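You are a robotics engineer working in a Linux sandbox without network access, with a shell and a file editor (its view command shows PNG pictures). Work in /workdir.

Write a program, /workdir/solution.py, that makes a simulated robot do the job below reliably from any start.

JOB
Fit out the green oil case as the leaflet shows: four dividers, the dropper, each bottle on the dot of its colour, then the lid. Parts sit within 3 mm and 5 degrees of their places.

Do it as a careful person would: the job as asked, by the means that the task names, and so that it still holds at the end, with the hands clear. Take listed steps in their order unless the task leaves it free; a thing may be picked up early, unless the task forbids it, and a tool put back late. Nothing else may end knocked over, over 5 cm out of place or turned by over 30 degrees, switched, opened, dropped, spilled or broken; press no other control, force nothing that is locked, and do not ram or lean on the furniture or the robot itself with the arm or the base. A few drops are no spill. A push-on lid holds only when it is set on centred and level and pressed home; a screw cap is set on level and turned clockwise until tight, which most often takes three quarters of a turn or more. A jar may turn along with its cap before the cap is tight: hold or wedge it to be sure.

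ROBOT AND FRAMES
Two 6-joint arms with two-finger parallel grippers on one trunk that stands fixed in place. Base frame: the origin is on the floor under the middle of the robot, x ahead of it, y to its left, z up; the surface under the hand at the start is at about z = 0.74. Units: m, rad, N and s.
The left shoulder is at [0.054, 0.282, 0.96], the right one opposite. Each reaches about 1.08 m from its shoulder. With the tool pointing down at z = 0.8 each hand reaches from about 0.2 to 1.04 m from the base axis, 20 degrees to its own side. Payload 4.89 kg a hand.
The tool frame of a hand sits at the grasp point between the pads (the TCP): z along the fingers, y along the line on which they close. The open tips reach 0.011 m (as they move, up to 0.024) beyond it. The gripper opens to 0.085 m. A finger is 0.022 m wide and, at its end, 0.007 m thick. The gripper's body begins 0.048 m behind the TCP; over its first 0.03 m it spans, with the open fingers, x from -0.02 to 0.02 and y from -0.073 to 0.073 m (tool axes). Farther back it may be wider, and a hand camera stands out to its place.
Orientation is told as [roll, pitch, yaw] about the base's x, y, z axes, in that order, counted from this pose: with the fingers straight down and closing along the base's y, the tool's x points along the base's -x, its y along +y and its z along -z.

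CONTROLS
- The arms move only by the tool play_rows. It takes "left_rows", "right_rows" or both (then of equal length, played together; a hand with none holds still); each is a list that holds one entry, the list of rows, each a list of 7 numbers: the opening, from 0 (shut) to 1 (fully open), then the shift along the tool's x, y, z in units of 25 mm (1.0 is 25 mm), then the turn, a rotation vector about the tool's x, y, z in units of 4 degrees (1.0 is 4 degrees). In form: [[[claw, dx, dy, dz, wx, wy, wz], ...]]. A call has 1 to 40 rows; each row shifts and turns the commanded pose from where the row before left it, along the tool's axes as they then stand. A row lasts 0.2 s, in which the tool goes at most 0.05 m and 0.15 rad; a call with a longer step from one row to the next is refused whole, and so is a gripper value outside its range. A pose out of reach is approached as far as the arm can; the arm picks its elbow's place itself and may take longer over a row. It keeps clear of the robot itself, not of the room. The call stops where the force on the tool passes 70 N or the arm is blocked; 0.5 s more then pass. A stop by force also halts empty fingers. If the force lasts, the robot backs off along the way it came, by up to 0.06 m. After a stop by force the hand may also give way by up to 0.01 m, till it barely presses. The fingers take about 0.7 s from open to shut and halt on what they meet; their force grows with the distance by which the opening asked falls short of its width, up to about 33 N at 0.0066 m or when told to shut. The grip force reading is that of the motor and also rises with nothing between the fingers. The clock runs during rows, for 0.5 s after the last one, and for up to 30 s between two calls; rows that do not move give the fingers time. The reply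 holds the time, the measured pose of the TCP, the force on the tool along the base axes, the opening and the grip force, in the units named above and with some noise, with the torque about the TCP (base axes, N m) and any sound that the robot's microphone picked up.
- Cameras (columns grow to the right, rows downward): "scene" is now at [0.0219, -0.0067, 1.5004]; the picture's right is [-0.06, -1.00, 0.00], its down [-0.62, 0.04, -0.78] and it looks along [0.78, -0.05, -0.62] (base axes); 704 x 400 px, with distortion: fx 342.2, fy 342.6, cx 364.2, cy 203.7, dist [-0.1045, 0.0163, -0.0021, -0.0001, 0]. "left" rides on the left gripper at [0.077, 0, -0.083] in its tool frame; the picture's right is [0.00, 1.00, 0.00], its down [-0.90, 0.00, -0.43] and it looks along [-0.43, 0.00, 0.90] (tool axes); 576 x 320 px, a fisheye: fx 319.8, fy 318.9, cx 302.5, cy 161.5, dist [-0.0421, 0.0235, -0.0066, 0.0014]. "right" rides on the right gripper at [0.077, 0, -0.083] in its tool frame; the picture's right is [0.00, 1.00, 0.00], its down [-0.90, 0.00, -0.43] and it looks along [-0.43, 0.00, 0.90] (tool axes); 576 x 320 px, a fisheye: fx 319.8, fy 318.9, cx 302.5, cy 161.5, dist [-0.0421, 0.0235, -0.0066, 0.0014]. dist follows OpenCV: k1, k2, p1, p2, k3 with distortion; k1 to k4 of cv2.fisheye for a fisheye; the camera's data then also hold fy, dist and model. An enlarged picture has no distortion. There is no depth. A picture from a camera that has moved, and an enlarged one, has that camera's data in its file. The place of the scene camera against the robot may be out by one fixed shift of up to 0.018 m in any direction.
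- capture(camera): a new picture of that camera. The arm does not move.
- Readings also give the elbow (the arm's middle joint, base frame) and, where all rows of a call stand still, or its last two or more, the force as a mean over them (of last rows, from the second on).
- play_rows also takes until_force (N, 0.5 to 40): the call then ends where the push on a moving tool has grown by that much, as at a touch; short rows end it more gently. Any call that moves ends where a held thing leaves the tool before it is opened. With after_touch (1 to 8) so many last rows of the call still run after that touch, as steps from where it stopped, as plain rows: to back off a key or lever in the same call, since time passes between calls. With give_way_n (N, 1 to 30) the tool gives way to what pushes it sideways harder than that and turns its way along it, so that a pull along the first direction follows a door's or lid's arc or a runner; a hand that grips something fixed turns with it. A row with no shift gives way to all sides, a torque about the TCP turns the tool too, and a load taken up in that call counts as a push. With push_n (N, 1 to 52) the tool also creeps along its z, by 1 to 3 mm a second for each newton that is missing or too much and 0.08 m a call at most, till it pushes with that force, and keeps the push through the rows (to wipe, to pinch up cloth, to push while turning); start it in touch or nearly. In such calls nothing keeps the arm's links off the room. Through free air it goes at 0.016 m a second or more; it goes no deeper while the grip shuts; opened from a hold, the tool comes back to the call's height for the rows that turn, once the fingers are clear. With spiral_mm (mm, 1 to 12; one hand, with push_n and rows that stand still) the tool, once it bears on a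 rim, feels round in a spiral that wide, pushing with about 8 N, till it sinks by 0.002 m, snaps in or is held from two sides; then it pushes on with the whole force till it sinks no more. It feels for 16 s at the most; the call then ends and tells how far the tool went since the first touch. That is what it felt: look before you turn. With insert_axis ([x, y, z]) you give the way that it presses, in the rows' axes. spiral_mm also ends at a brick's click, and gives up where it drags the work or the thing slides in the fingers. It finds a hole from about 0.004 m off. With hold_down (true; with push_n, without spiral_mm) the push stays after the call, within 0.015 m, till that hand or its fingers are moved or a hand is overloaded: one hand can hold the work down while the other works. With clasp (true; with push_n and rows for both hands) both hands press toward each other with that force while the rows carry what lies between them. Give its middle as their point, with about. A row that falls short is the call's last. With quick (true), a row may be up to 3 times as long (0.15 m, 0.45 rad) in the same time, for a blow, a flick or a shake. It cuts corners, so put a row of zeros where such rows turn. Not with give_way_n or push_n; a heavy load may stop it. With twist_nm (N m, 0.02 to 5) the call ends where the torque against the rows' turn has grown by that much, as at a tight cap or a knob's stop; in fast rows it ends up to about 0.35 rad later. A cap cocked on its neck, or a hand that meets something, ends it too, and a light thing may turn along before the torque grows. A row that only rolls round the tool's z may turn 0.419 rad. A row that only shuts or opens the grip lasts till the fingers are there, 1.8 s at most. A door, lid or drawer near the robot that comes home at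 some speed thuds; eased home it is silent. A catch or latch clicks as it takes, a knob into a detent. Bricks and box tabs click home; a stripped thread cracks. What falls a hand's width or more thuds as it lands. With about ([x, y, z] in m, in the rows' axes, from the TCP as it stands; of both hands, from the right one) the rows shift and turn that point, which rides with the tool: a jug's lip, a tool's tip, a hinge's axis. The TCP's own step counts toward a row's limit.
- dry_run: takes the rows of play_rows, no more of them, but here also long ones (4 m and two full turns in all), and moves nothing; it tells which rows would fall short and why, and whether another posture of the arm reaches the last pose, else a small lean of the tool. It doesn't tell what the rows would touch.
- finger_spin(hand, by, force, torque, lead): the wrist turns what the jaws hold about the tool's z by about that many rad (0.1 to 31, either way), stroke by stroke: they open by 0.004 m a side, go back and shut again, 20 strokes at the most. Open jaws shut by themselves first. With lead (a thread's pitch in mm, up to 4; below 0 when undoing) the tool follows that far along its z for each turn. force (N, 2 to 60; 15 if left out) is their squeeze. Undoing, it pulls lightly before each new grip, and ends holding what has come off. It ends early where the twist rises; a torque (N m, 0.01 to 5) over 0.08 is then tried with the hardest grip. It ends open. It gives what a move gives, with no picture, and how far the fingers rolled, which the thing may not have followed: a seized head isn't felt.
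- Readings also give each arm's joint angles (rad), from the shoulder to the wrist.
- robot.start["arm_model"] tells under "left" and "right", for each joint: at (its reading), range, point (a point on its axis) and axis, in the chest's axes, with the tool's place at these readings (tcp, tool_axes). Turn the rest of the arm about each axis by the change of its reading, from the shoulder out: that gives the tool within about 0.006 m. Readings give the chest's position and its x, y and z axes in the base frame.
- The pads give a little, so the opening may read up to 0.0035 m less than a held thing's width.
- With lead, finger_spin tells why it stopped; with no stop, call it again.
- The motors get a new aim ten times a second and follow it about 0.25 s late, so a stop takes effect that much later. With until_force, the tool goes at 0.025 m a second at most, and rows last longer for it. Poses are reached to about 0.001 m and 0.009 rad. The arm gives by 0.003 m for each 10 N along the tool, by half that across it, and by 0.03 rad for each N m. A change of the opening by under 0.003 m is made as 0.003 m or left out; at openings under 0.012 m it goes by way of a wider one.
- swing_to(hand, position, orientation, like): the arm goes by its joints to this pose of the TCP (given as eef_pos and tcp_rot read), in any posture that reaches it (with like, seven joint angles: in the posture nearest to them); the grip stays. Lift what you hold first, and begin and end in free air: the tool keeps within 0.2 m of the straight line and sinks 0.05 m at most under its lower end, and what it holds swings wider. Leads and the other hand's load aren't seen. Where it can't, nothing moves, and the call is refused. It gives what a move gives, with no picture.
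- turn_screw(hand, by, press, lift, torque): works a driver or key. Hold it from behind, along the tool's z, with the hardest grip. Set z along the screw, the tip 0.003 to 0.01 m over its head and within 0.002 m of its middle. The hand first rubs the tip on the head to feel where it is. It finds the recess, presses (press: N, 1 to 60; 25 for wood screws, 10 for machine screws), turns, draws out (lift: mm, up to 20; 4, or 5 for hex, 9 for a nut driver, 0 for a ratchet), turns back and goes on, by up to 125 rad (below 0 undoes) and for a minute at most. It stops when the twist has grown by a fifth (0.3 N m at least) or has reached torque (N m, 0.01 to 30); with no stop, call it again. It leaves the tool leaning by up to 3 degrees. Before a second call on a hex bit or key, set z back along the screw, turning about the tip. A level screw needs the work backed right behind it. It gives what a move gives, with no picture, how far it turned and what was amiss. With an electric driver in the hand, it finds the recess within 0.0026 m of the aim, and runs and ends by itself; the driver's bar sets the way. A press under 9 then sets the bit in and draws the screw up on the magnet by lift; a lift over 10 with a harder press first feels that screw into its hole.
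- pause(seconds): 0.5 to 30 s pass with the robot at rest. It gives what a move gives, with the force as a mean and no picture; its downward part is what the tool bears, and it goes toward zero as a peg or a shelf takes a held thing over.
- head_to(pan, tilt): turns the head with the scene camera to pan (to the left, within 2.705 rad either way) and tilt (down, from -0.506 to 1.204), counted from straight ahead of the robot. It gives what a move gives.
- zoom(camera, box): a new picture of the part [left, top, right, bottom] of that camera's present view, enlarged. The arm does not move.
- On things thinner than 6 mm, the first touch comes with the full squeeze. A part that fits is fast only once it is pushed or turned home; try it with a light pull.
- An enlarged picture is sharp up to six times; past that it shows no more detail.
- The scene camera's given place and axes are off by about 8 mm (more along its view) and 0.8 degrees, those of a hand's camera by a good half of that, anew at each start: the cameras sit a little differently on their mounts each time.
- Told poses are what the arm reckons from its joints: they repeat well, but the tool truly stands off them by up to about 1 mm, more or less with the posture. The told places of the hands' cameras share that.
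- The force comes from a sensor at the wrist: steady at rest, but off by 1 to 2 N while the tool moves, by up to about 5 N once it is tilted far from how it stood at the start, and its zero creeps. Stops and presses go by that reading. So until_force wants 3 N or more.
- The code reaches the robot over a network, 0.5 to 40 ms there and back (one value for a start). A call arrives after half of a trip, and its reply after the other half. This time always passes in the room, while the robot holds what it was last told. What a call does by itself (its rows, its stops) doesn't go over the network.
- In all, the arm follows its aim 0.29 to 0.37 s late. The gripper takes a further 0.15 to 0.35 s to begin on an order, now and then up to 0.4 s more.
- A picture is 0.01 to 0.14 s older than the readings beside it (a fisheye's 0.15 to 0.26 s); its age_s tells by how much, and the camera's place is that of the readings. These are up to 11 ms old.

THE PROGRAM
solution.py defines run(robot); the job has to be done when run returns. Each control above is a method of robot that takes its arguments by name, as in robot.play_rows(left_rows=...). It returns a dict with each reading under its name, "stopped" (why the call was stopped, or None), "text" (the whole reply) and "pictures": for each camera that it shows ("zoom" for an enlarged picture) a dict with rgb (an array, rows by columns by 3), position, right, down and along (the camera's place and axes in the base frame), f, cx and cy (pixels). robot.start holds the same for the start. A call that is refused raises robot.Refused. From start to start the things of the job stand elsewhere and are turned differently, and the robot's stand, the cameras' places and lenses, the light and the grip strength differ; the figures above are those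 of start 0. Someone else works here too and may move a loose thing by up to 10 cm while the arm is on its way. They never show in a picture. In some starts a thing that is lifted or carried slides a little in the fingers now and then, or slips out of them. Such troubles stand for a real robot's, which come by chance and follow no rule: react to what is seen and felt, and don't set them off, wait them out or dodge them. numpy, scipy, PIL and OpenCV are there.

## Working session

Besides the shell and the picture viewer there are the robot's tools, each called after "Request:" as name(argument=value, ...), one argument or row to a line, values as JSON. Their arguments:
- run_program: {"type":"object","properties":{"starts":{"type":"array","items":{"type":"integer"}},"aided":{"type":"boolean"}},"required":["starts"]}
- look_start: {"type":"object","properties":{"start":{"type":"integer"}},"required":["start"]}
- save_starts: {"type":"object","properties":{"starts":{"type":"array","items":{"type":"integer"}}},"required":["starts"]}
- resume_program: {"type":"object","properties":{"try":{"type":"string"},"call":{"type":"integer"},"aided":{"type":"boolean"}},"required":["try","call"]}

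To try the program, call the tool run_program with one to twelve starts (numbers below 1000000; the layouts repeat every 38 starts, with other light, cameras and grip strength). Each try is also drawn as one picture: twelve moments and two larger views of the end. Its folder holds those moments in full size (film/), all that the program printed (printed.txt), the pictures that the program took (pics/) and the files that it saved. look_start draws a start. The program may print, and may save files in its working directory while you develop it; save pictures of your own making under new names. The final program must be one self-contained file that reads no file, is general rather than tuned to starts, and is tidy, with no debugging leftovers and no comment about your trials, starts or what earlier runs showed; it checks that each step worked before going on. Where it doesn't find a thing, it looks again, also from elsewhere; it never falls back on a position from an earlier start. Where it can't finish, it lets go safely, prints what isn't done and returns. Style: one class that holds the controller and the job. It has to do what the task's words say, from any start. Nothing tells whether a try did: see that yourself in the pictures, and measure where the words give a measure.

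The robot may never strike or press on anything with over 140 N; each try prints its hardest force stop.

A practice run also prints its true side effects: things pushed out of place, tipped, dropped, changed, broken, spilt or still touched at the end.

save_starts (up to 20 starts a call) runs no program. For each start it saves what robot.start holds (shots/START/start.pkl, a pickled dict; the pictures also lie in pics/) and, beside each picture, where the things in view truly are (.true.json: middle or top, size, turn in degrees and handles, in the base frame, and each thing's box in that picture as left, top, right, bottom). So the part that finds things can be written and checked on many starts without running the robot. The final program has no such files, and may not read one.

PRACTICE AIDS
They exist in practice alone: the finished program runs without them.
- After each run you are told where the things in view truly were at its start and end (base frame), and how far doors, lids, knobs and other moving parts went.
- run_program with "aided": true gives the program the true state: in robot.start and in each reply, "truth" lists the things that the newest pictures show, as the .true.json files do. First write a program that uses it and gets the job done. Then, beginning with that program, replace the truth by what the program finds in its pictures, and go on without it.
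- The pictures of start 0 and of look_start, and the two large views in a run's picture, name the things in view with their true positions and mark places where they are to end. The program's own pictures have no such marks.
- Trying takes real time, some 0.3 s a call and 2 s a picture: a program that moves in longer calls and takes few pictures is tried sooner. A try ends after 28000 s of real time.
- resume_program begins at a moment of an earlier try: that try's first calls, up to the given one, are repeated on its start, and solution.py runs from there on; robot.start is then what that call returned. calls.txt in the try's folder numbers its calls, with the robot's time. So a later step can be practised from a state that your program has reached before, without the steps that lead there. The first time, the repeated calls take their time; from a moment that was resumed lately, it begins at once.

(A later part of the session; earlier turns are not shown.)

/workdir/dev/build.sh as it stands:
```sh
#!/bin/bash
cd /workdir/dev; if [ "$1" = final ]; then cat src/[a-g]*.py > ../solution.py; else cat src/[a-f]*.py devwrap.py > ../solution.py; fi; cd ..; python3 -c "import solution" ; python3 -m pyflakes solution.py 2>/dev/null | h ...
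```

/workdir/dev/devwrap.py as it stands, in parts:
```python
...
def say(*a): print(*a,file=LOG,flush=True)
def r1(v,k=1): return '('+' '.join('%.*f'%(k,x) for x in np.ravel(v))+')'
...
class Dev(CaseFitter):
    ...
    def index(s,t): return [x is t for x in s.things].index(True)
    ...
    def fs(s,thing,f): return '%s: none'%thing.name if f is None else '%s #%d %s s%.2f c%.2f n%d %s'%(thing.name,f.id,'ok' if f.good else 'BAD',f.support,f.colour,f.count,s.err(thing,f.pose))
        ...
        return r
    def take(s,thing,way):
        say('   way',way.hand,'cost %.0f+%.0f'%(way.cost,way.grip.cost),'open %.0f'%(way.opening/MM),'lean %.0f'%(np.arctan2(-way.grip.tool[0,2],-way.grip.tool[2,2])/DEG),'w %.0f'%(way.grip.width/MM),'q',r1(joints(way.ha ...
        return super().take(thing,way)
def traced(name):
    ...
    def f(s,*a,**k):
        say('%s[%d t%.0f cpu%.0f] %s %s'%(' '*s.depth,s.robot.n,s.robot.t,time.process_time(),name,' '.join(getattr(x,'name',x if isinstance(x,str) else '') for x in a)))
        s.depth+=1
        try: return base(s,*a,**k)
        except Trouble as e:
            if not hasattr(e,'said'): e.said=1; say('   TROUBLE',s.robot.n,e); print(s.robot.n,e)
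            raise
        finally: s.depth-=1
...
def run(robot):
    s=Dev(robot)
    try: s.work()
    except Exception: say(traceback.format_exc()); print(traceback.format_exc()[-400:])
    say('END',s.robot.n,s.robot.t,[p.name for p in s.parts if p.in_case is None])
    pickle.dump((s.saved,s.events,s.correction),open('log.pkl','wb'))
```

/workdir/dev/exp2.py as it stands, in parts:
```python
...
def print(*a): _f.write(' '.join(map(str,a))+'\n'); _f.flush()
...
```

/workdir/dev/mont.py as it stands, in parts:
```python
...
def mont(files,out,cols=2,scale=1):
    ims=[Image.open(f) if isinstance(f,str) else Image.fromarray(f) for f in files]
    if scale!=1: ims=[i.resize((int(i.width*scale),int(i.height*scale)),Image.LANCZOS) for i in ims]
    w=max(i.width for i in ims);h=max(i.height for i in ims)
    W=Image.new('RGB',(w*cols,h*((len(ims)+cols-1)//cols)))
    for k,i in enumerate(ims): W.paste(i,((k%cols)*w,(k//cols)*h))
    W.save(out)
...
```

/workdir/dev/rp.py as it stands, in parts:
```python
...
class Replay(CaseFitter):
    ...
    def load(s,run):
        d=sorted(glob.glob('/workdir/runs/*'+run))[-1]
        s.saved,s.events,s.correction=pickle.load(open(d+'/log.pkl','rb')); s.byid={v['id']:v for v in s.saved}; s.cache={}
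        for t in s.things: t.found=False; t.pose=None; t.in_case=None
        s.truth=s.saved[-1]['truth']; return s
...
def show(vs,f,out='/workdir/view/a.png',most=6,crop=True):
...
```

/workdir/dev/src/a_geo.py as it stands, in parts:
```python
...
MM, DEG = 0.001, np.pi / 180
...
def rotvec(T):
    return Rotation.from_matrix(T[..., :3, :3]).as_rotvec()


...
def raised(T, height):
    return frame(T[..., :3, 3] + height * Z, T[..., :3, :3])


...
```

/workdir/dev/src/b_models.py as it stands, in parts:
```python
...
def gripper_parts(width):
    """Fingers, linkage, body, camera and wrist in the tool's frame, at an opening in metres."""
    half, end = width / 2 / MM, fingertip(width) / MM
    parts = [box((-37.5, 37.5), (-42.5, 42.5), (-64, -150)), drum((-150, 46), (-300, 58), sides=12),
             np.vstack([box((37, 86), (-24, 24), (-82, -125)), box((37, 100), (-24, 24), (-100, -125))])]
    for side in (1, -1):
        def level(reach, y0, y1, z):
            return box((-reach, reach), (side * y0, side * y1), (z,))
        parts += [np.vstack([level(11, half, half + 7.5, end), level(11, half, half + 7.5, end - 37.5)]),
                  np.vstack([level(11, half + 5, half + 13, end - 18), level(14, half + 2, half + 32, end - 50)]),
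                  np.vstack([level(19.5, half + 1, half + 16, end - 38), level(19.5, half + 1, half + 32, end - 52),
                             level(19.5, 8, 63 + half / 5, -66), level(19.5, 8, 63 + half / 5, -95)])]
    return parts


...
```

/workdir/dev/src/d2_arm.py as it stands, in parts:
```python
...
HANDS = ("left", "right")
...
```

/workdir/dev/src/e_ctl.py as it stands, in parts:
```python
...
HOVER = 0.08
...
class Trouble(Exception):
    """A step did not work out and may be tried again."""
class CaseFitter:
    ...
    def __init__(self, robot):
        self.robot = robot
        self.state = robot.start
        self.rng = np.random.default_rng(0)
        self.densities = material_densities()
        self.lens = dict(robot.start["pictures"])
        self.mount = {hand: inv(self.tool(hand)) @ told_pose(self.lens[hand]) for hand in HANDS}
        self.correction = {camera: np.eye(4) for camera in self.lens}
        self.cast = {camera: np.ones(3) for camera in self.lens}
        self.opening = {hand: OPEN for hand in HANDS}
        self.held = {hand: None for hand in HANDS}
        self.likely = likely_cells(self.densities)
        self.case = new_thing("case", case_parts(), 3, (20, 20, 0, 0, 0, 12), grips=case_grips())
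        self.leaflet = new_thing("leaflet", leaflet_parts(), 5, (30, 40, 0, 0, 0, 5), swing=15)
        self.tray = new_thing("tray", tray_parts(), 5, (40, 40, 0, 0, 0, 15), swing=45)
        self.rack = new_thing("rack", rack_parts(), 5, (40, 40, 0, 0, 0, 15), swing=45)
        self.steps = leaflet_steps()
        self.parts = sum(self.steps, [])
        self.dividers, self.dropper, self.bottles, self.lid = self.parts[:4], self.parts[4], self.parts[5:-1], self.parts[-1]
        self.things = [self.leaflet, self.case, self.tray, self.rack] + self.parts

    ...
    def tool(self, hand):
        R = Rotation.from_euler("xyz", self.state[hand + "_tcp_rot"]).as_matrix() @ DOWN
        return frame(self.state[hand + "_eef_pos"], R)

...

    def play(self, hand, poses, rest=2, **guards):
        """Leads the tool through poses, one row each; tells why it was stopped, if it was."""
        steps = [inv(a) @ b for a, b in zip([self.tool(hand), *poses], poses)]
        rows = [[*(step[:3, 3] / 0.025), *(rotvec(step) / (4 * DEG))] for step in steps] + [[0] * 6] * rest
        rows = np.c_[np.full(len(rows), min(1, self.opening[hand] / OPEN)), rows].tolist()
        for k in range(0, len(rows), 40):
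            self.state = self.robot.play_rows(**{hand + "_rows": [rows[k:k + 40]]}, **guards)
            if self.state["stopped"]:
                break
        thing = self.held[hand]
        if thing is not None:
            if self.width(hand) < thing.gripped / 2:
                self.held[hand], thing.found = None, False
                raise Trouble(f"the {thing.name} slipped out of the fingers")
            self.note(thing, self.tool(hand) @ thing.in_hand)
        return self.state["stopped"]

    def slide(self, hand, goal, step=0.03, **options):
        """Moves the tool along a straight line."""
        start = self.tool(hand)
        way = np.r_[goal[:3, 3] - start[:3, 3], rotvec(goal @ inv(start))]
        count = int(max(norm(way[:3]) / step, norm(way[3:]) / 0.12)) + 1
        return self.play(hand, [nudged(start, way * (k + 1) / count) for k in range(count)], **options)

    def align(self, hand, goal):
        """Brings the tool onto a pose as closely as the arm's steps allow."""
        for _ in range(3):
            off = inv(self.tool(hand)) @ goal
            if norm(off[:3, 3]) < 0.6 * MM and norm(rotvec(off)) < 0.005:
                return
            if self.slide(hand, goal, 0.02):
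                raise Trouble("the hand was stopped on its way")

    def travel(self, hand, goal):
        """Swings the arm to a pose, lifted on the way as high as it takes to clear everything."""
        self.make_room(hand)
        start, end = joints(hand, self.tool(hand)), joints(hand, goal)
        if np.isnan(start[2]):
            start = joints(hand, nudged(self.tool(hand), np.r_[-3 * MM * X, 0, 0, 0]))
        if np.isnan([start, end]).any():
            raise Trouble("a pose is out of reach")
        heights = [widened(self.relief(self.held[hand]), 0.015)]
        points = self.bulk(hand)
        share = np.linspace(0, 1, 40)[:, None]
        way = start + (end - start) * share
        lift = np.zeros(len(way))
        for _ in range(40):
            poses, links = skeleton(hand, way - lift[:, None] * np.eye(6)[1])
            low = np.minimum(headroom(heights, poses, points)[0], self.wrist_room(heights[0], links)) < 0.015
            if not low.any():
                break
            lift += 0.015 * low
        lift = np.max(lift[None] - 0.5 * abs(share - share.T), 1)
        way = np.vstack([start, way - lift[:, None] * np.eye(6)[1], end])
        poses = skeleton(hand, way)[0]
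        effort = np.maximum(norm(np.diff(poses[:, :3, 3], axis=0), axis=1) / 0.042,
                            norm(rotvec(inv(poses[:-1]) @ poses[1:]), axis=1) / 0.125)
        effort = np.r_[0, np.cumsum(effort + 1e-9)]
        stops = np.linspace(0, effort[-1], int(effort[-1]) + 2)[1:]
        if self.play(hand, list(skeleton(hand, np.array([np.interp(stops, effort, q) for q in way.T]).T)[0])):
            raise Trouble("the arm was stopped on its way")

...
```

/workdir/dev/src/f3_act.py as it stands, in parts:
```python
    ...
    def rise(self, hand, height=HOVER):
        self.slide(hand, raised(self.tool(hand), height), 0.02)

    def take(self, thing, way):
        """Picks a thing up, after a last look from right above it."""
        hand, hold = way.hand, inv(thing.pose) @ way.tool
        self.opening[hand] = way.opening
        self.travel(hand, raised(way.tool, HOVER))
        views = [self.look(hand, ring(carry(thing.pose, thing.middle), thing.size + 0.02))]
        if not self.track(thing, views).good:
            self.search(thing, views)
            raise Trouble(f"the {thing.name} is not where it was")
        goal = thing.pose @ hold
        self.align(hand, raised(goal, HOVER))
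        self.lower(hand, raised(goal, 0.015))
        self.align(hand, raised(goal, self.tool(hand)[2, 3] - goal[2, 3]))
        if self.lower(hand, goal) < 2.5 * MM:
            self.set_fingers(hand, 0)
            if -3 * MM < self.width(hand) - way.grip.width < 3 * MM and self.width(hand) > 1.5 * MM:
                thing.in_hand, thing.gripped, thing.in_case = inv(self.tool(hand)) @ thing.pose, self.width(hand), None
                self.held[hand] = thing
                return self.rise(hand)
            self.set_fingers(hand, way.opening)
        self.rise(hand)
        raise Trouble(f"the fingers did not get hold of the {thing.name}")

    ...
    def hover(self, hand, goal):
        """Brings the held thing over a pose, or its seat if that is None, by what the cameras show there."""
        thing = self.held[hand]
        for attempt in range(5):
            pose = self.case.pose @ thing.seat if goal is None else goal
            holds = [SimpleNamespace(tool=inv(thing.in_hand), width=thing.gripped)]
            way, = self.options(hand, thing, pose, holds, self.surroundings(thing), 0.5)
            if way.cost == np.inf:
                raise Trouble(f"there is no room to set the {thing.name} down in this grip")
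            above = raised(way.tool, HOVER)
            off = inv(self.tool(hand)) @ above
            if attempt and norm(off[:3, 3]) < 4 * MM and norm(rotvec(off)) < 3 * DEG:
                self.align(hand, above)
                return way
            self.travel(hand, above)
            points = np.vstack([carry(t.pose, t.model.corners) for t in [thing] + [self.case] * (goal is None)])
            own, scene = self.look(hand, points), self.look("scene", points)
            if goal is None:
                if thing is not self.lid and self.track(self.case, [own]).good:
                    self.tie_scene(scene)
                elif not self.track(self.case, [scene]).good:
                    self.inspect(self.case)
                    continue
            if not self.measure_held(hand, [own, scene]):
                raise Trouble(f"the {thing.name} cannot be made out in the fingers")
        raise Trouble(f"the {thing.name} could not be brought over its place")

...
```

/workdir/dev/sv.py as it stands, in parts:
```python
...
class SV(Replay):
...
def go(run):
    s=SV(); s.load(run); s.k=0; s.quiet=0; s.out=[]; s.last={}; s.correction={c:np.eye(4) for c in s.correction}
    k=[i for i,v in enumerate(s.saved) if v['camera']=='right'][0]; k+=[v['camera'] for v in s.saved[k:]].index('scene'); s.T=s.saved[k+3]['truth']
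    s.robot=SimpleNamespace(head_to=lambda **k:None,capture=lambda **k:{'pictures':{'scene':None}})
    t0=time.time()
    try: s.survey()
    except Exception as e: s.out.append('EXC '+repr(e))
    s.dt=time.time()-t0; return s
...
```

View /workdir/view/a.png

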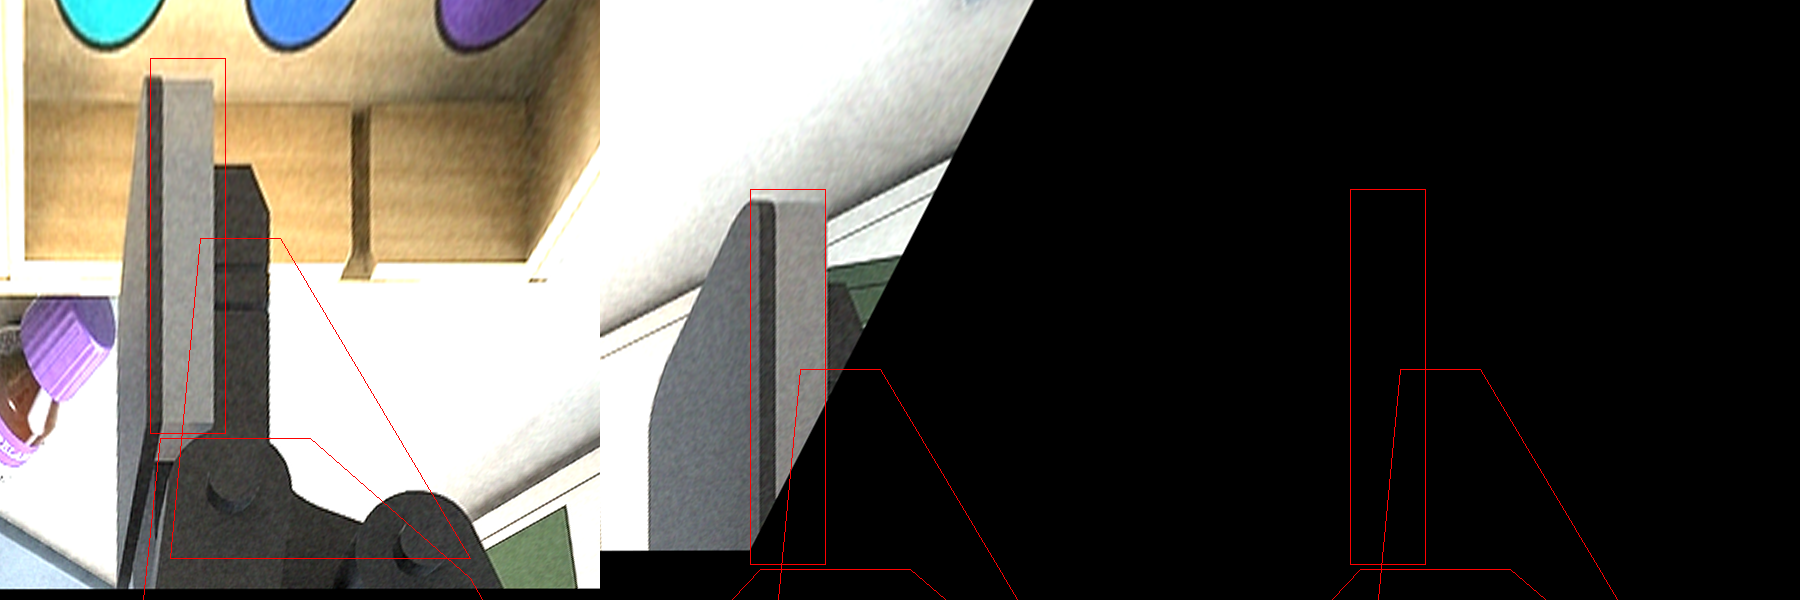

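```bash
cd /workdir/dev; python3 - <<'E'
p='src/b_models.py'; s=open(p).read()
s=s.replace("np.vstack([level(11, half + 5, half + 13, end - 18), level(14, half + 2, half + 32, end - 50)]),",
"""np.vstack([level(7.5, half + 5, half + 11, end - 6), level(7.5, half + 5, half + 13, end - 10),
                             level(14, half + 2, half + 32, end - 48)]),""")
s=s.replace("half + 7.5","half + 7")
open(p,'w').write(s)
p='src/e_ctl.py'; s=open(p).read()
s=s.replace('''        self.opening = {hand''','''        self.aim = {hand: self.tool(hand) for hand in HANDS}
        self.opening = {hand''')
s=s.replace("zip([self.tool(hand), *poses], poses)]","zip([self.aim[hand], *poses], poses)]")
s=s.replace('''        thing = self.held[hand]
        if thing is not None:
            if self.width''','''        self.aim[hand] = poses[-1] if poses else self.aim[hand]
        if self.state["stopped"] or not self.is_at(hand, self.aim[hand], 3):
            self.aim[hand] = self.tool(hand)
        thing = self.held[hand]
        if thing is not None:
            if self.width''')
s=s.replace('''    def play(self''','''    def is_at(self, hand, pose, slack):
        """Whether the tool is within `slack` mm of a pose, and within half as many degrees."""
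        off = inv(self.tool(hand)) @ pose
        return norm(off[:3, 3]) < slack * MM and norm(rotvec(off)) < slack / 2 * DEG

    def play(self''')
s=s.replace('''        start = self.tool(hand)
        way = np.r_''','''        start = self.aim[hand]
        way = np.r_''')
i=s.index("        for _ in range(3):\n            off"); j=s.index("    def travel")
s=s[:i]+'''        for attempt in range(3):
            if self.is_at(hand, goal, 0.5 + 0.3 * attempt):
                return
            if attempt:
                self.aim[hand] = self.tool(hand)
            if self.slide(hand, goal, 0.02):
                raise Trouble("the hand was stopped on its way")

'''+s[j:]
open(p,'w').write(s)
p='src/f3_act.py'; s=open(p).read()
s=s.replace('''            off = inv(self.tool(hand)) @ above
            if attempt and norm(off[:3, 3]) < 4 * MM and norm(rotvec(off)) < 3 * DEG:
                self.align(hand, above)
''','''            if attempt and self.is_at(hand, above, 6):
                self.slide(hand, above)
''')
s=s.replace("        self.align(hand, raised(goal, HOVER))\n","        self.slide(hand, raised(goal, HOVER), rest=0)\n")
s=s.replace("self.slide(hand, raised(self.tool(hand), height), 0.02)","self.slide(hand, raised(self.aim[hand], height), 0.02)")
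open(p,'w').write(s)
p='devwrap.py'; s=open(p).read()
s=s.replace("    def take(s,thing,way):","""    def align(s,hand,goal):
        a=s.tool(hand); n=s.robot.n; super().align(hand,goal); b=s.tool(hand)
        say('   align',r1((a-goal)[:3,3]/MM),r1(rotvec(a@inv(goal))/DEG),'x%d'%(s.robot.n-n),r1((b-goal)[:3,3]/MM),r1(rotvec(b@inv(goal))/DEG))
    def take(s,thing,way):""")
s=s.replace("print(traceback.format_exc()[-400:])","print(traceback.format_exc()[-120:])").replace("; print(s.robot.n,e)","")
open(p,'w').write(s)
E
cat > q.py <<'E'
from sv import *
LF={}
base=SV.loose_fit
def lf(s,t,g,vs):
    f=base(s,t,g,vs); LF.setdefault(t.name,[]).append((t,vs,f,g)); return f
SV.loose_fit=lf
s=go(sys.argv[1])
ims=[]
for n in sys.argv[2:]:
    for t,vs,f,g in LF[n][:9]: print(s.fs(t,f),r1(g[:3,3],3),len(vs))
    t,vs,f,g=max(LF[n],key=lambda x:x[2].merit); ims+=show(vs,f,None,4)
mont(ims,'../view/a.png',4)
E
cp q.py svq.py; python3 - <<'E'
import pickle
S,E,C=pickle.load(open('/workdir/runs/013_start0/log.pkl','rb'))
for k,e in enumerate(E[:166]):
    if e['name'] in('leaflet','dropper'): print(k,e['name'],e['by'],'s%.2f c%.2f n%d'%(e['support'],e['colour'],e['count']),e['err'])
E
./build.sh
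```

```text
0 leaflet loose_fit s0.31 c0.66 n55 at(0.544 -0.437 0.740)
1 leaflet loose_fit s0.33 c0.60 n80 at(0.613 -0.456 0.740)
2 leaflet loose_fit s0.16 c1.00 n37 at(0.465 -0.059 0.740)
3 leaflet loose_fit s0.33 c0.60 n81 at(0.613 -0.456 0.740)
4 leaflet loose_fit s0.00 c1.00 n0 at(0.688 -0.534 0.740)
5 leaflet loose_fit s0.43 c0.08 n94 at(0.780 -0.482 0.740)
6 leaflet loose_fit s0.46 c0.05 n38 at(0.689 -0.365 0.740)
7 leaflet loose_fit s0.71 c0.95 n481 at(1.034 0.007 0.739)
8 leaflet loose_fit s0.73 c0.95 n481 at(1.035 0.007 0.739)
9 leaflet loose_fit s0.28 c0.25 n526 at(1.128 -0.065 0.740)
10 leaflet loose_fit s0.42 c0.20 n370 at(1.212 -0.002 0.740)
11 leaflet loose_fit s0.19 c1.00 n432 at(1.109 0.089 0.740)
60 leaflet loose_fit s0.61 c0.96 n645 at(1.031 0.005 0.739)
61 leaflet loose_fit s0.61 c0.96 n645 at(1.031 0.005 0.739)
62 leaflet loose_fit s0.61 c0.96 n645 at(1.031 0.005 0.739)
63 leaflet loose_fit s0.11 c0.21 n459 at(1.120 -0.074 0.740)
64 leaflet loose_fit s0.26 c0.52 n254 at(1.166 -0.005 0.740)
65 leaflet loose_fit s0.13 c0.36 n457 at(1.105 0.093 0.740)
89 leaflet calibrate_scene s0.73 c0.96 n481 at(1.029 0.006 0.741)
161 dropper loose_fit s0.30 c0.83 n380 at(0.983 -0.430 0.750) err(8.7 -6.1 -6.2) !! tilt 6.1/9
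162 dropper loose_fit s0.15 c0.97 n332 at(0.970 -0.449 0.747) err(-3.5 -25.1 -9.3) !! tilt 2.4/9
163 dropper loose_fit s0.28 c0.89 n378 at(0.952 -0.594 0.760) err(-22.3 -170.0 4.0) !! tilt 3.9/9
164 dropper loose_fit s0.32 c0.68 n385 at(0.950 -0.604 0.764) err(-24.5 -179.6 8.1) !! tilt 9.3/9
1502 solution.py
```

Request:
run_program(
  starts=[0],
  aided=true,
)

```text
start 0: the program ran to its end; ended at 862 s after 484 calls; force stops 0; side effects: none; picture: runs/014_start0/film.png
truly, at the start (base frame, m): oil case middle [0.833, -0.025, 0.764], turned -144.0 degrees; pale divider middle [0.769, 0.259, 0.763], turned -93.0 degrees; dark divider middle [0.823, 0.256, 0.763], turned -93.0 degrees; pale divider middle [0.742, 0.26, 0.763], turned -93.0 degrees; dark divider middle [0.796, 0.257, 0.763], turned -93.0 degrees; glass dropper middle [0.974, -0.424, 0.756], turned 79.0 degrees; lavender bottle middle [0.863, -0.139, 0.753], turned -6.0 degrees; eucalyptus bottle middle [0.746, -0.309, 0.777], turned -171.0 degrees; tea tree bottle middle [0.949, -0.38, 0.777], turned -113.0 degrees; peppermint bottle middle [0.641, -0.26, 0.77], turned 43.0 degrees; lemon bottle middle [0.888, -0.426, 0.777], turned -40.0 degrees; mandarin bottle middle [0.833, -0.294, 0.777], turned 139.0 degrees; clove bottle middle [0.686, -0.406, 0.77], turned 13.0 degrees; geranium bottle middle [1.05, -0.337, 0.752], turned 86.0 degrees; frankincense bottle middle [0.995, -0.222, 0.777], turned 122.0 degrees; oil case lid middle [0.927, 0.328, 0.78], turned -176.0 degrees
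truly, at the end (base frame, m): oil case middle [0.635, 0.0, 0.764], turned -144.0 degrees; pale divider middle [0.633, 0.024, 0.761], turned -144.0 degrees; dark divider middle [0.659, 0.018, 0.761], turned 126.0 degrees; pale divider middle [0.657, -0.009, 0.761], turned -144.0 degrees; dark divider middle [0.63, -0.004, 0.761], turned 125.0 degrees; glass dropper middle [0.589, -0.033, 0.786], turned -144.0 degrees; lavender bottle middle [0.697, -0.006, 0.776], turned 1.0 degrees; eucalyptus bottle middle [0.668, -0.025, 0.775], turned -145.0 degrees; tea tree bottle middle [0.637, -0.046, 0.776], turned -79.0 degrees; peppermint bottle middle [0.641, -0.26, 0.77], turned 43.0 degrees; lemon bottle middle [0.888, -0.426, 0.777], turned -40.0 degrees; mandarin bottle middle [0.833, -0.294, 0.777], turned 139.0 degrees; clove bottle middle [0.686, -0.406, 0.77], turned 13.0 degrees; geranium bottle middle [1.05, -0.337, 0.752], turned 86.0 degrees; frankincense bottle middle [0.995, -0.222, 0.777], turned 122.0 degrees; oil case lid middle [0.922, 0.329, 0.78], turned -176.0 degrees
   raise Trouble(f"the {thing.name} could not be measured")
<run_path>.Trouble: the purple bottle could not be measured
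```

```bash
cd /workdir; ls; ls dev dev/src; wc -l dev/src/*; cat dev/build.sh
```

```text
dev
pics
runs
shots
solution.py
start0
view
dev:
an1.py
build.sh
cal.pkl
cal0.npy
collect2.py
colours.pkl
core0.py
devwrap.py
dlog.py
exp1.py
exp2.py
lf.py
lf2.py
m2.py
meas.py
mont.py
off.py
q.py
res.pkl
rp.py
src
stats.py
sv.py
svq.py
t1.py
t2.py
t3.py
t4.py
t5.py
truths.py
xlib.py

dev/src:
a_geo.py
b_models.py
c_vision.py
d1_things.py
d2_arm.py
e_ctl.py
f1_see.py
f2_plan.py
f3_act.py
g_run.py
  159 dev/src/a_geo.py
  101 dev/src/b_models.py
  323 dev/src/c_vision.py
   87 dev/src/d1_things.py
  102 dev/src/d2_arm.py
  204 dev/src/e_ctl.py
  197 dev/src/f1_see.py
   76 dev/src/f2_plan.py
  163 dev/src/f3_act.py
    4 dev/src/g_run.py
 1416 total
#!/bin/bash
cd /workdir/dev; if [ "$1" = final ]; then cat src/[a-g]*.py > ../solution.py; else cat src/[a-f]*.py devwrap.py > ../solution.py; fi; cd ..; python3 -c "import solution" ; python3 -m pyflakes solution.py 2>/dev/null | head; rm -rf log.txt __pycache__; wc -l solution.py
```

```bash
cd /workdir; wc runs/014_start0/log.txt; cut -c1-220 runs/014_start0/log.txt | tail -150
```

```text
  330  3769 22543 runs/014_start0/log.txt
   track dropper #325 ok s0.90 c0.87 n186 at(0.586 -0.030 0.787) err(-1.5 1.8 0.9) tilt 0.4/9
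   align (1.6 0.7 0.0) (-0.4 -0.1 0.3) x2 (-0.4 -0.3 0.1) (0.1 0.4 0.3)
 [266 t487 cpu94] leave left 
   track case #326 BAD s0.86 c0.46 n645 at(0.633 0.001 0.763) err(-1.6 0.9 -0.5) tilt 0.3/0 dyaw -0.4
   track case #327 ok s0.83 c0.72 n633 at(0.635 0.001 0.761) err(0.1 0.6 -2.7) tilt 0.6/0 dyaw -0.4
   held #328 True s0.71 c0.52 n252 slip (-1.6 -0.5 3.3) (-0.0 -1.8 -0.6) at(0.588 -0.034 0.861) err(-0.8 0.7 -3.1) !! tilt 1.6/14
   align (-0.1 -0.1 0.0) (0.4 0.3 0.2) x2 (-0.1 -0.0 0.1) (-0.2 -0.3 -0.3)
   touch 4.7 (-0.7 -0.6 -0.8)
   track case #329 ok s0.79 c0.53 n1343 at(0.634 0.001 0.763) err(-1.4 1.2 -0.7) tilt 0.4/0 dyaw -0.3
   check dropper SEATED s0.84 c0.87 n206 off (-0.5 0.8 -1.3) 0.4deg at(0.588 -0.033 0.784) err(-1.3 0.3 -2.3) tilt 0.6/9
[278 t501 cpu95] install teal bottle
 [278 t501 cpu95] inspect teal bottle
   search teal bottle #334 ok s0.68 c0.87 n485 at(0.948 -0.380 0.774) err(-0.8 -0.0 -3.4) !! tilt 0.8/0
   track tray #336 ok s0.54 c0.98 n313 at(0.870 -0.283 0.735)
   track yellow bottle #337 ok s0.75 c0.85 n296 at(0.887 -0.426 0.773) err(-0.7 0.2 -4.5) !! tilt 1.1/0
 [283 t513 cpu97] plan teal bottle
 [283 t513 cpu97] take teal bottle 
   way right cost 3+0 open 38 lean -0 w 20 q (-6 67 34 -1 0 7)
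   track teal bottle #338 ok s0.76 c0.91 n247 at(0.949 -0.380 0.774) err(-0.5 0.2 -3.5) !! tilt 0.8/0
   align (-0.3 0.3 0.0) (0.2 -0.1 0.1) x1 (-0.3 0.3 0.1) (0.2 -0.1 0.1)
 [291 t528 cpu97] leave right 
   track case #339 ok s0.70 c0.56 n643 at(0.634 -0.000 0.761) err(-0.5 -0.3 -2.7) tilt 0.4/0 dyaw -0.7
   held #341 True s0.73 c0.81 n437 slip (-0.4 -0.3 0.4) (1.6 -2.0 1.0) at(0.637 -0.046 0.855) err(-1.0 -0.2 -5.1) !! tilt 2.8/1
   align (-0.4 -0.5 0.0) (0.2 -0.2 0.1) x1 (-0.4 -0.5 0.0) (0.2 -0.2 0.1)
   track case #342 ok s0.70 c0.55 n1427 at(0.635 -0.000 0.761) err(-0.5 -0.1 -2.8) tilt 0.4/0 dyaw -0.6
   check teal bottle SEATED s0.68 c0.80 n284 off (1.6 -1.1 -0.9) 1.4deg at(0.636 -0.047 0.772) err(-0.9 -0.6 -3.6) !! tilt 1.5/0
[302 t544 cpu98] install blue bottle
 [302 t544 cpu98] inspect blue bottle
   search blue bottle #345 ok s0.70 c0.87 n498 at(0.745 -0.309 0.774) err(-0.9 -0.1 -3.4) !! tilt 0.6/0
   track tray #349 ok s0.75 c0.88 n256 at(0.870 -0.284 0.735)
 [306 t550 cpu100] plan blue bottle
 [306 t550 cpu100] take blue bottle 
   way right cost 1+0 open 38 lean -0 w 20 q (-2 39 88 -1 0 -1)
   track blue bottle #351 ok s0.77 c0.90 n248 at(0.745 -0.309 0.774) err(-0.9 -0.2 -3.3) !! tilt 0.8/0
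   align (-0.7 -0.5 0.0) (0.1 0.0 -0.0) x2 (-0.7 -0.5 0.1) (0.1 0.0 -0.0)
 [315 t567 cpu100] leave right 
   track case #352 ok s0.79 c0.58 n644 at(0.635 0.000 0.761) err(-0.2 0.0 -3.3) !! tilt 0.3/0 dyaw -0.6
   held #354 True s0.74 c0.78 n423 slip (-0.7 -0.4 0.6) (-0.4 -0.6 2.7) at(0.668 -0.026 0.852) err(-0.2 -0.6 -4.7) !! tilt 1.1/0
   align (-0.1 0.1 0.0) (0.1 -0.0 0.1) x0 (-0.1 0.1 0.0) (0.1 -0.0 0.1)
   track case #355 ok s0.78 c0.60 n1397 at(0.635 0.000 0.761) err(-0.4 0.1 -3.3) !! tilt 0.4/0 dyaw -0.5
   check blue bottle SEATED s0.65 c0.69 n328 off (0.7 -0.7 -0.7) 1.6deg at(0.667 -0.025 0.772) err(-1.4 -0.4 -2.8) !! tilt 1.7/0
[325 t580 cpu101] install purple bottle
 [325 t580 cpu101] inspect purple bottle
   search purple bottle #359 ok s0.62 c0.89 n492 at(0.862 -0.140 0.748) err(-0.7 -1.0 -4.9) !! tilt 94.2/90
   track tray #363 ok s0.78 c0.93 n152 at(0.869 -0.283 0.736)
 [329 t586 cpu103] plan purple bottle
 [329 t586 cpu104] take purple bottle 
   way right cost 210+5 open 30 lean -105 w 25 q (6 60 55 -1 11 -76)
   track purple bottle #364 ok s0.76 c0.88 n280 at(0.862 -0.139 0.749) err(-1.0 -0.5 -3.9) !! tilt 94.0/90
   align (0.2 0.6 0.0) (0.2 0.0 0.0) x1 (0.2 0.6 0.0) (0.2 0.0 0.0)
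 [337 t602 cpu104] leave right 
   held #365 True s0.72 c0.71 n329 slip (-0.7 -0.4 1.0) (1.7 -1.3 -0.5) at(0.587 -0.360 0.832) err(-1.6 -1.8 -4.2) !! tilt 88.4/87
   align (0.1 0.7 0.0) (0.2 -0.1 0.0) x1 (0.1 0.7 0.1) (0.2 -0.1 0.0)
[346 t620 cpu104] install purple bottle
 [346 t620 cpu104] inspect purple bottle
   search purple bottle #369 ok s0.57 c0.88 n503 at(0.579 -0.359 0.747) err(-0.1 0.4 -5.9) !! tilt 92.2/90
 [350 t626 cpu106] plan purple bottle
   TROUBLE 350 there is no way to take the purple bottle
[350 t626 cpu106] install purple bottle
 [350 t626 cpu106] inspect purple bottle
   search purple bottle #373 ok s0.59 c0.87 n492 at(0.578 -0.360 0.749) err(-0.9 -0.8 -3.6) !! tilt 85.9/90
 [354 t633 cpu107] plan purple bottle
 [354 t633 cpu107] take purple bottle 
   way right cost 26+20 open 38 lean -30 w 20 q (-34 36 115 37 45 42)
   track purple bottle #376 ok s0.70 c0.93 n262 at(0.578 -0.355 0.750) err(-1.0 3.9 -3.4) !! tilt 85.5/90
   align (-0.2 0.2 0.0) (-0.1 -0.1 -0.3) x1 (-0.2 0.3 0.0) (-0.1 -0.1 -0.3)
 [362 t651 cpu108] leave right 
   track case #377 ok s0.78 c0.54 n319 at(0.635 0.001 0.761) err(0.3 1.1 -2.9) !! tilt 0.3/0 dyaw -0.7
   held #379 True s0.73 c0.68 n399 slip (1.2 -0.1 -0.9) (-0.8 1.1 0.2) at(0.695 -0.005 0.853) err(0.3 0.4 -3.3) !! tilt 1.1/4
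   align (-0.1 0.9 0.0) (0.1 0.3 0.1) x2 (0.0 -0.2 -0.4) (-0.0 -0.3 0.1)
   track case #380 ok s0.75 c0.62 n1057 at(0.635 0.001 0.761) err(0.1 1.0 -2.8) tilt 0.6/0 dyaw -0.5
   check purple bottle NOT SEATED s0.66 c0.65 n199 off (0.1 0.6 -2.9) 1.5deg at(0.698 -0.004 0.771) err(0.6 1.8 -5.1) !! tilt 1.5/0
[374 t670 cpu109] install purple bottle
 [374 t670 cpu109] inspect purple bottle
   search purple bottle #382 ok s0.65 c0.52 n315 at(0.697 -0.006 0.769) err(-0.2 0.3 -6.7) !! tilt 1.3/0
   track case #387 BAD s0.77 c0.46 n793 at(0.635 0.000 0.760) err(-0.5 0.1 -3.8) !! tilt 0.4/0 dyaw -0.5
   search case #389 ok s0.56 c0.59 n122 at(0.539 -0.059 0.762) err(-96.0 -58.9 -1.7) !! tilt 0.1/0 dyaw 89.4
 [378 t676 cpu111] plan purple bottle
 [378 t676 cpu111] take purple bottle 
   way right cost 7+0 open 38 lean -0 w 20 q (23 46 75 -1 0 5)
   track purple bottle #396 BAD s0.55 c0.33 n228 at(0.697 -0.005 0.770) err(0.2 0.8 -6.2) !! tilt 2.2/0
   search purple bottle #400 ok s0.60 c0.62 n133 at(0.703 -0.004 0.777) err(5.9 2.3 0.5) !! tilt 20.9/0
   TROUBLE 380 the purple bottle is not where it was
[380 t681 cpu112] install purple bottle
 [380 t681 cpu112] inspect purple bottle
   search purple bottle: none
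  [384 t686 cpu113] find purple bottle
   search purple bottle: none
   search purple bottle: none
   search purple bottle: none
   search purple bottle: none
   TROUBLE 410 the purple bottle is nowhere to be seen
[410 t730 cpu122] install purple bottle
 [410 t730 cpu122] inspect purple bottle
  [410 t730 cpu122] find purple bottle
   search purple bottle #425 ok s0.47 c0.62 n408 at(0.707 -0.010 0.780) err(9.8 -4.0 3.6) !! tilt 23.4/0
   search purple bottle: none
  [418 t744 cpu124] find purple bottle
   search purple bottle #432 ok s0.43 c0.79 n407 at(0.706 -0.007 0.772) err(9.0 -0.9 -3.7) !! tilt 20.9/0
   search purple bottle: none
  [426 t759 cpu127] find purple bottle
   search purple bottle #442 ok s0.42 c0.74 n408 at(0.706 -0.008 0.772) err(9.0 -1.5 -3.5) !! tilt 21.1/0
   search purple bottle: none
   TROUBLE 434 the purple bottle could not be measured
[434 t774 cpu130] install purple bottle
 [434 t774 cpu130] inspect purple bottle
  [434 t774 cpu130] find purple bottle
   search purple bottle: none
   search purple bottle: none
   search purple bottle: none
   search purple bottle: none
   TROUBLE 460 the purple bottle is nowhere to be seen
[460 t818 cpu139] install purple bottle
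 [460 t818 cpu139] inspect purple bottle
  [460 t818 cpu139] find purple bottle
   search purple bottle #466 ok s0.44 c0.72 n389 at(0.705 -0.008 0.779) err(7.5 -1.9 2.8) !! tilt 17.8/0
   search purple bottle: none
  [468 t832 cpu142] find purple bottle
   search purple bottle #474 ok s0.49 c0.65 n380 at(0.701 -0.004 0.777) err(3.9 1.8 1.0) !! tilt 11.8/0
   search purple bottle: none
  [476 t847 cpu144] find purple bottle
   search purple bottle #486 ok s0.48 c0.60 n377 at(0.698 -0.010 0.778) err(0.7 -4.2 1.8) !! tilt 20.5/0
   search purple bottle: none
   TROUBLE 484 the purple bottle could not be measured
Traceback (most recent call last):
  File "solution.py", line 1499, in run
    try: s.work()
         ~~~~~~^^
  File "solution.py", line 1410, in work
    self.persist(self.install, part)
    ~~~~~~~~~~~~^^^^^^^^^^^^^^^^^^^^
  File "solution.py", line 1403, in persist
    raise trouble
  File "solution.py", line 1399, in persist
    if action(*arguments):
       ~~~~~~^^^^^^^^^^^^
  File "solution.py", line 1489, in f
    try: return base(s,*a,**k)
                ~~~~^^^^^^^^^^
  File "solution.py", line 1381, in install
    self.inspect(part)
    ~~~~~~~~~~~~^^^^^^
  File "solution.py", line 1489, in f
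    try: return base(s,*a,**k)
                ~~~~^^^^^^^^^^
  File "solution.py", line 1096, in inspect
    raise Trouble(f"the {thing.name} could not be measured")
<run_path>.Trouble: the purple bottle could not be measured

END 484 861.6 ['purple bottle', 'orange bottle', 'yellow bottle', 'green bottle', 'white bottle', 'pink bottle', 'red bottle', 'lid']
```

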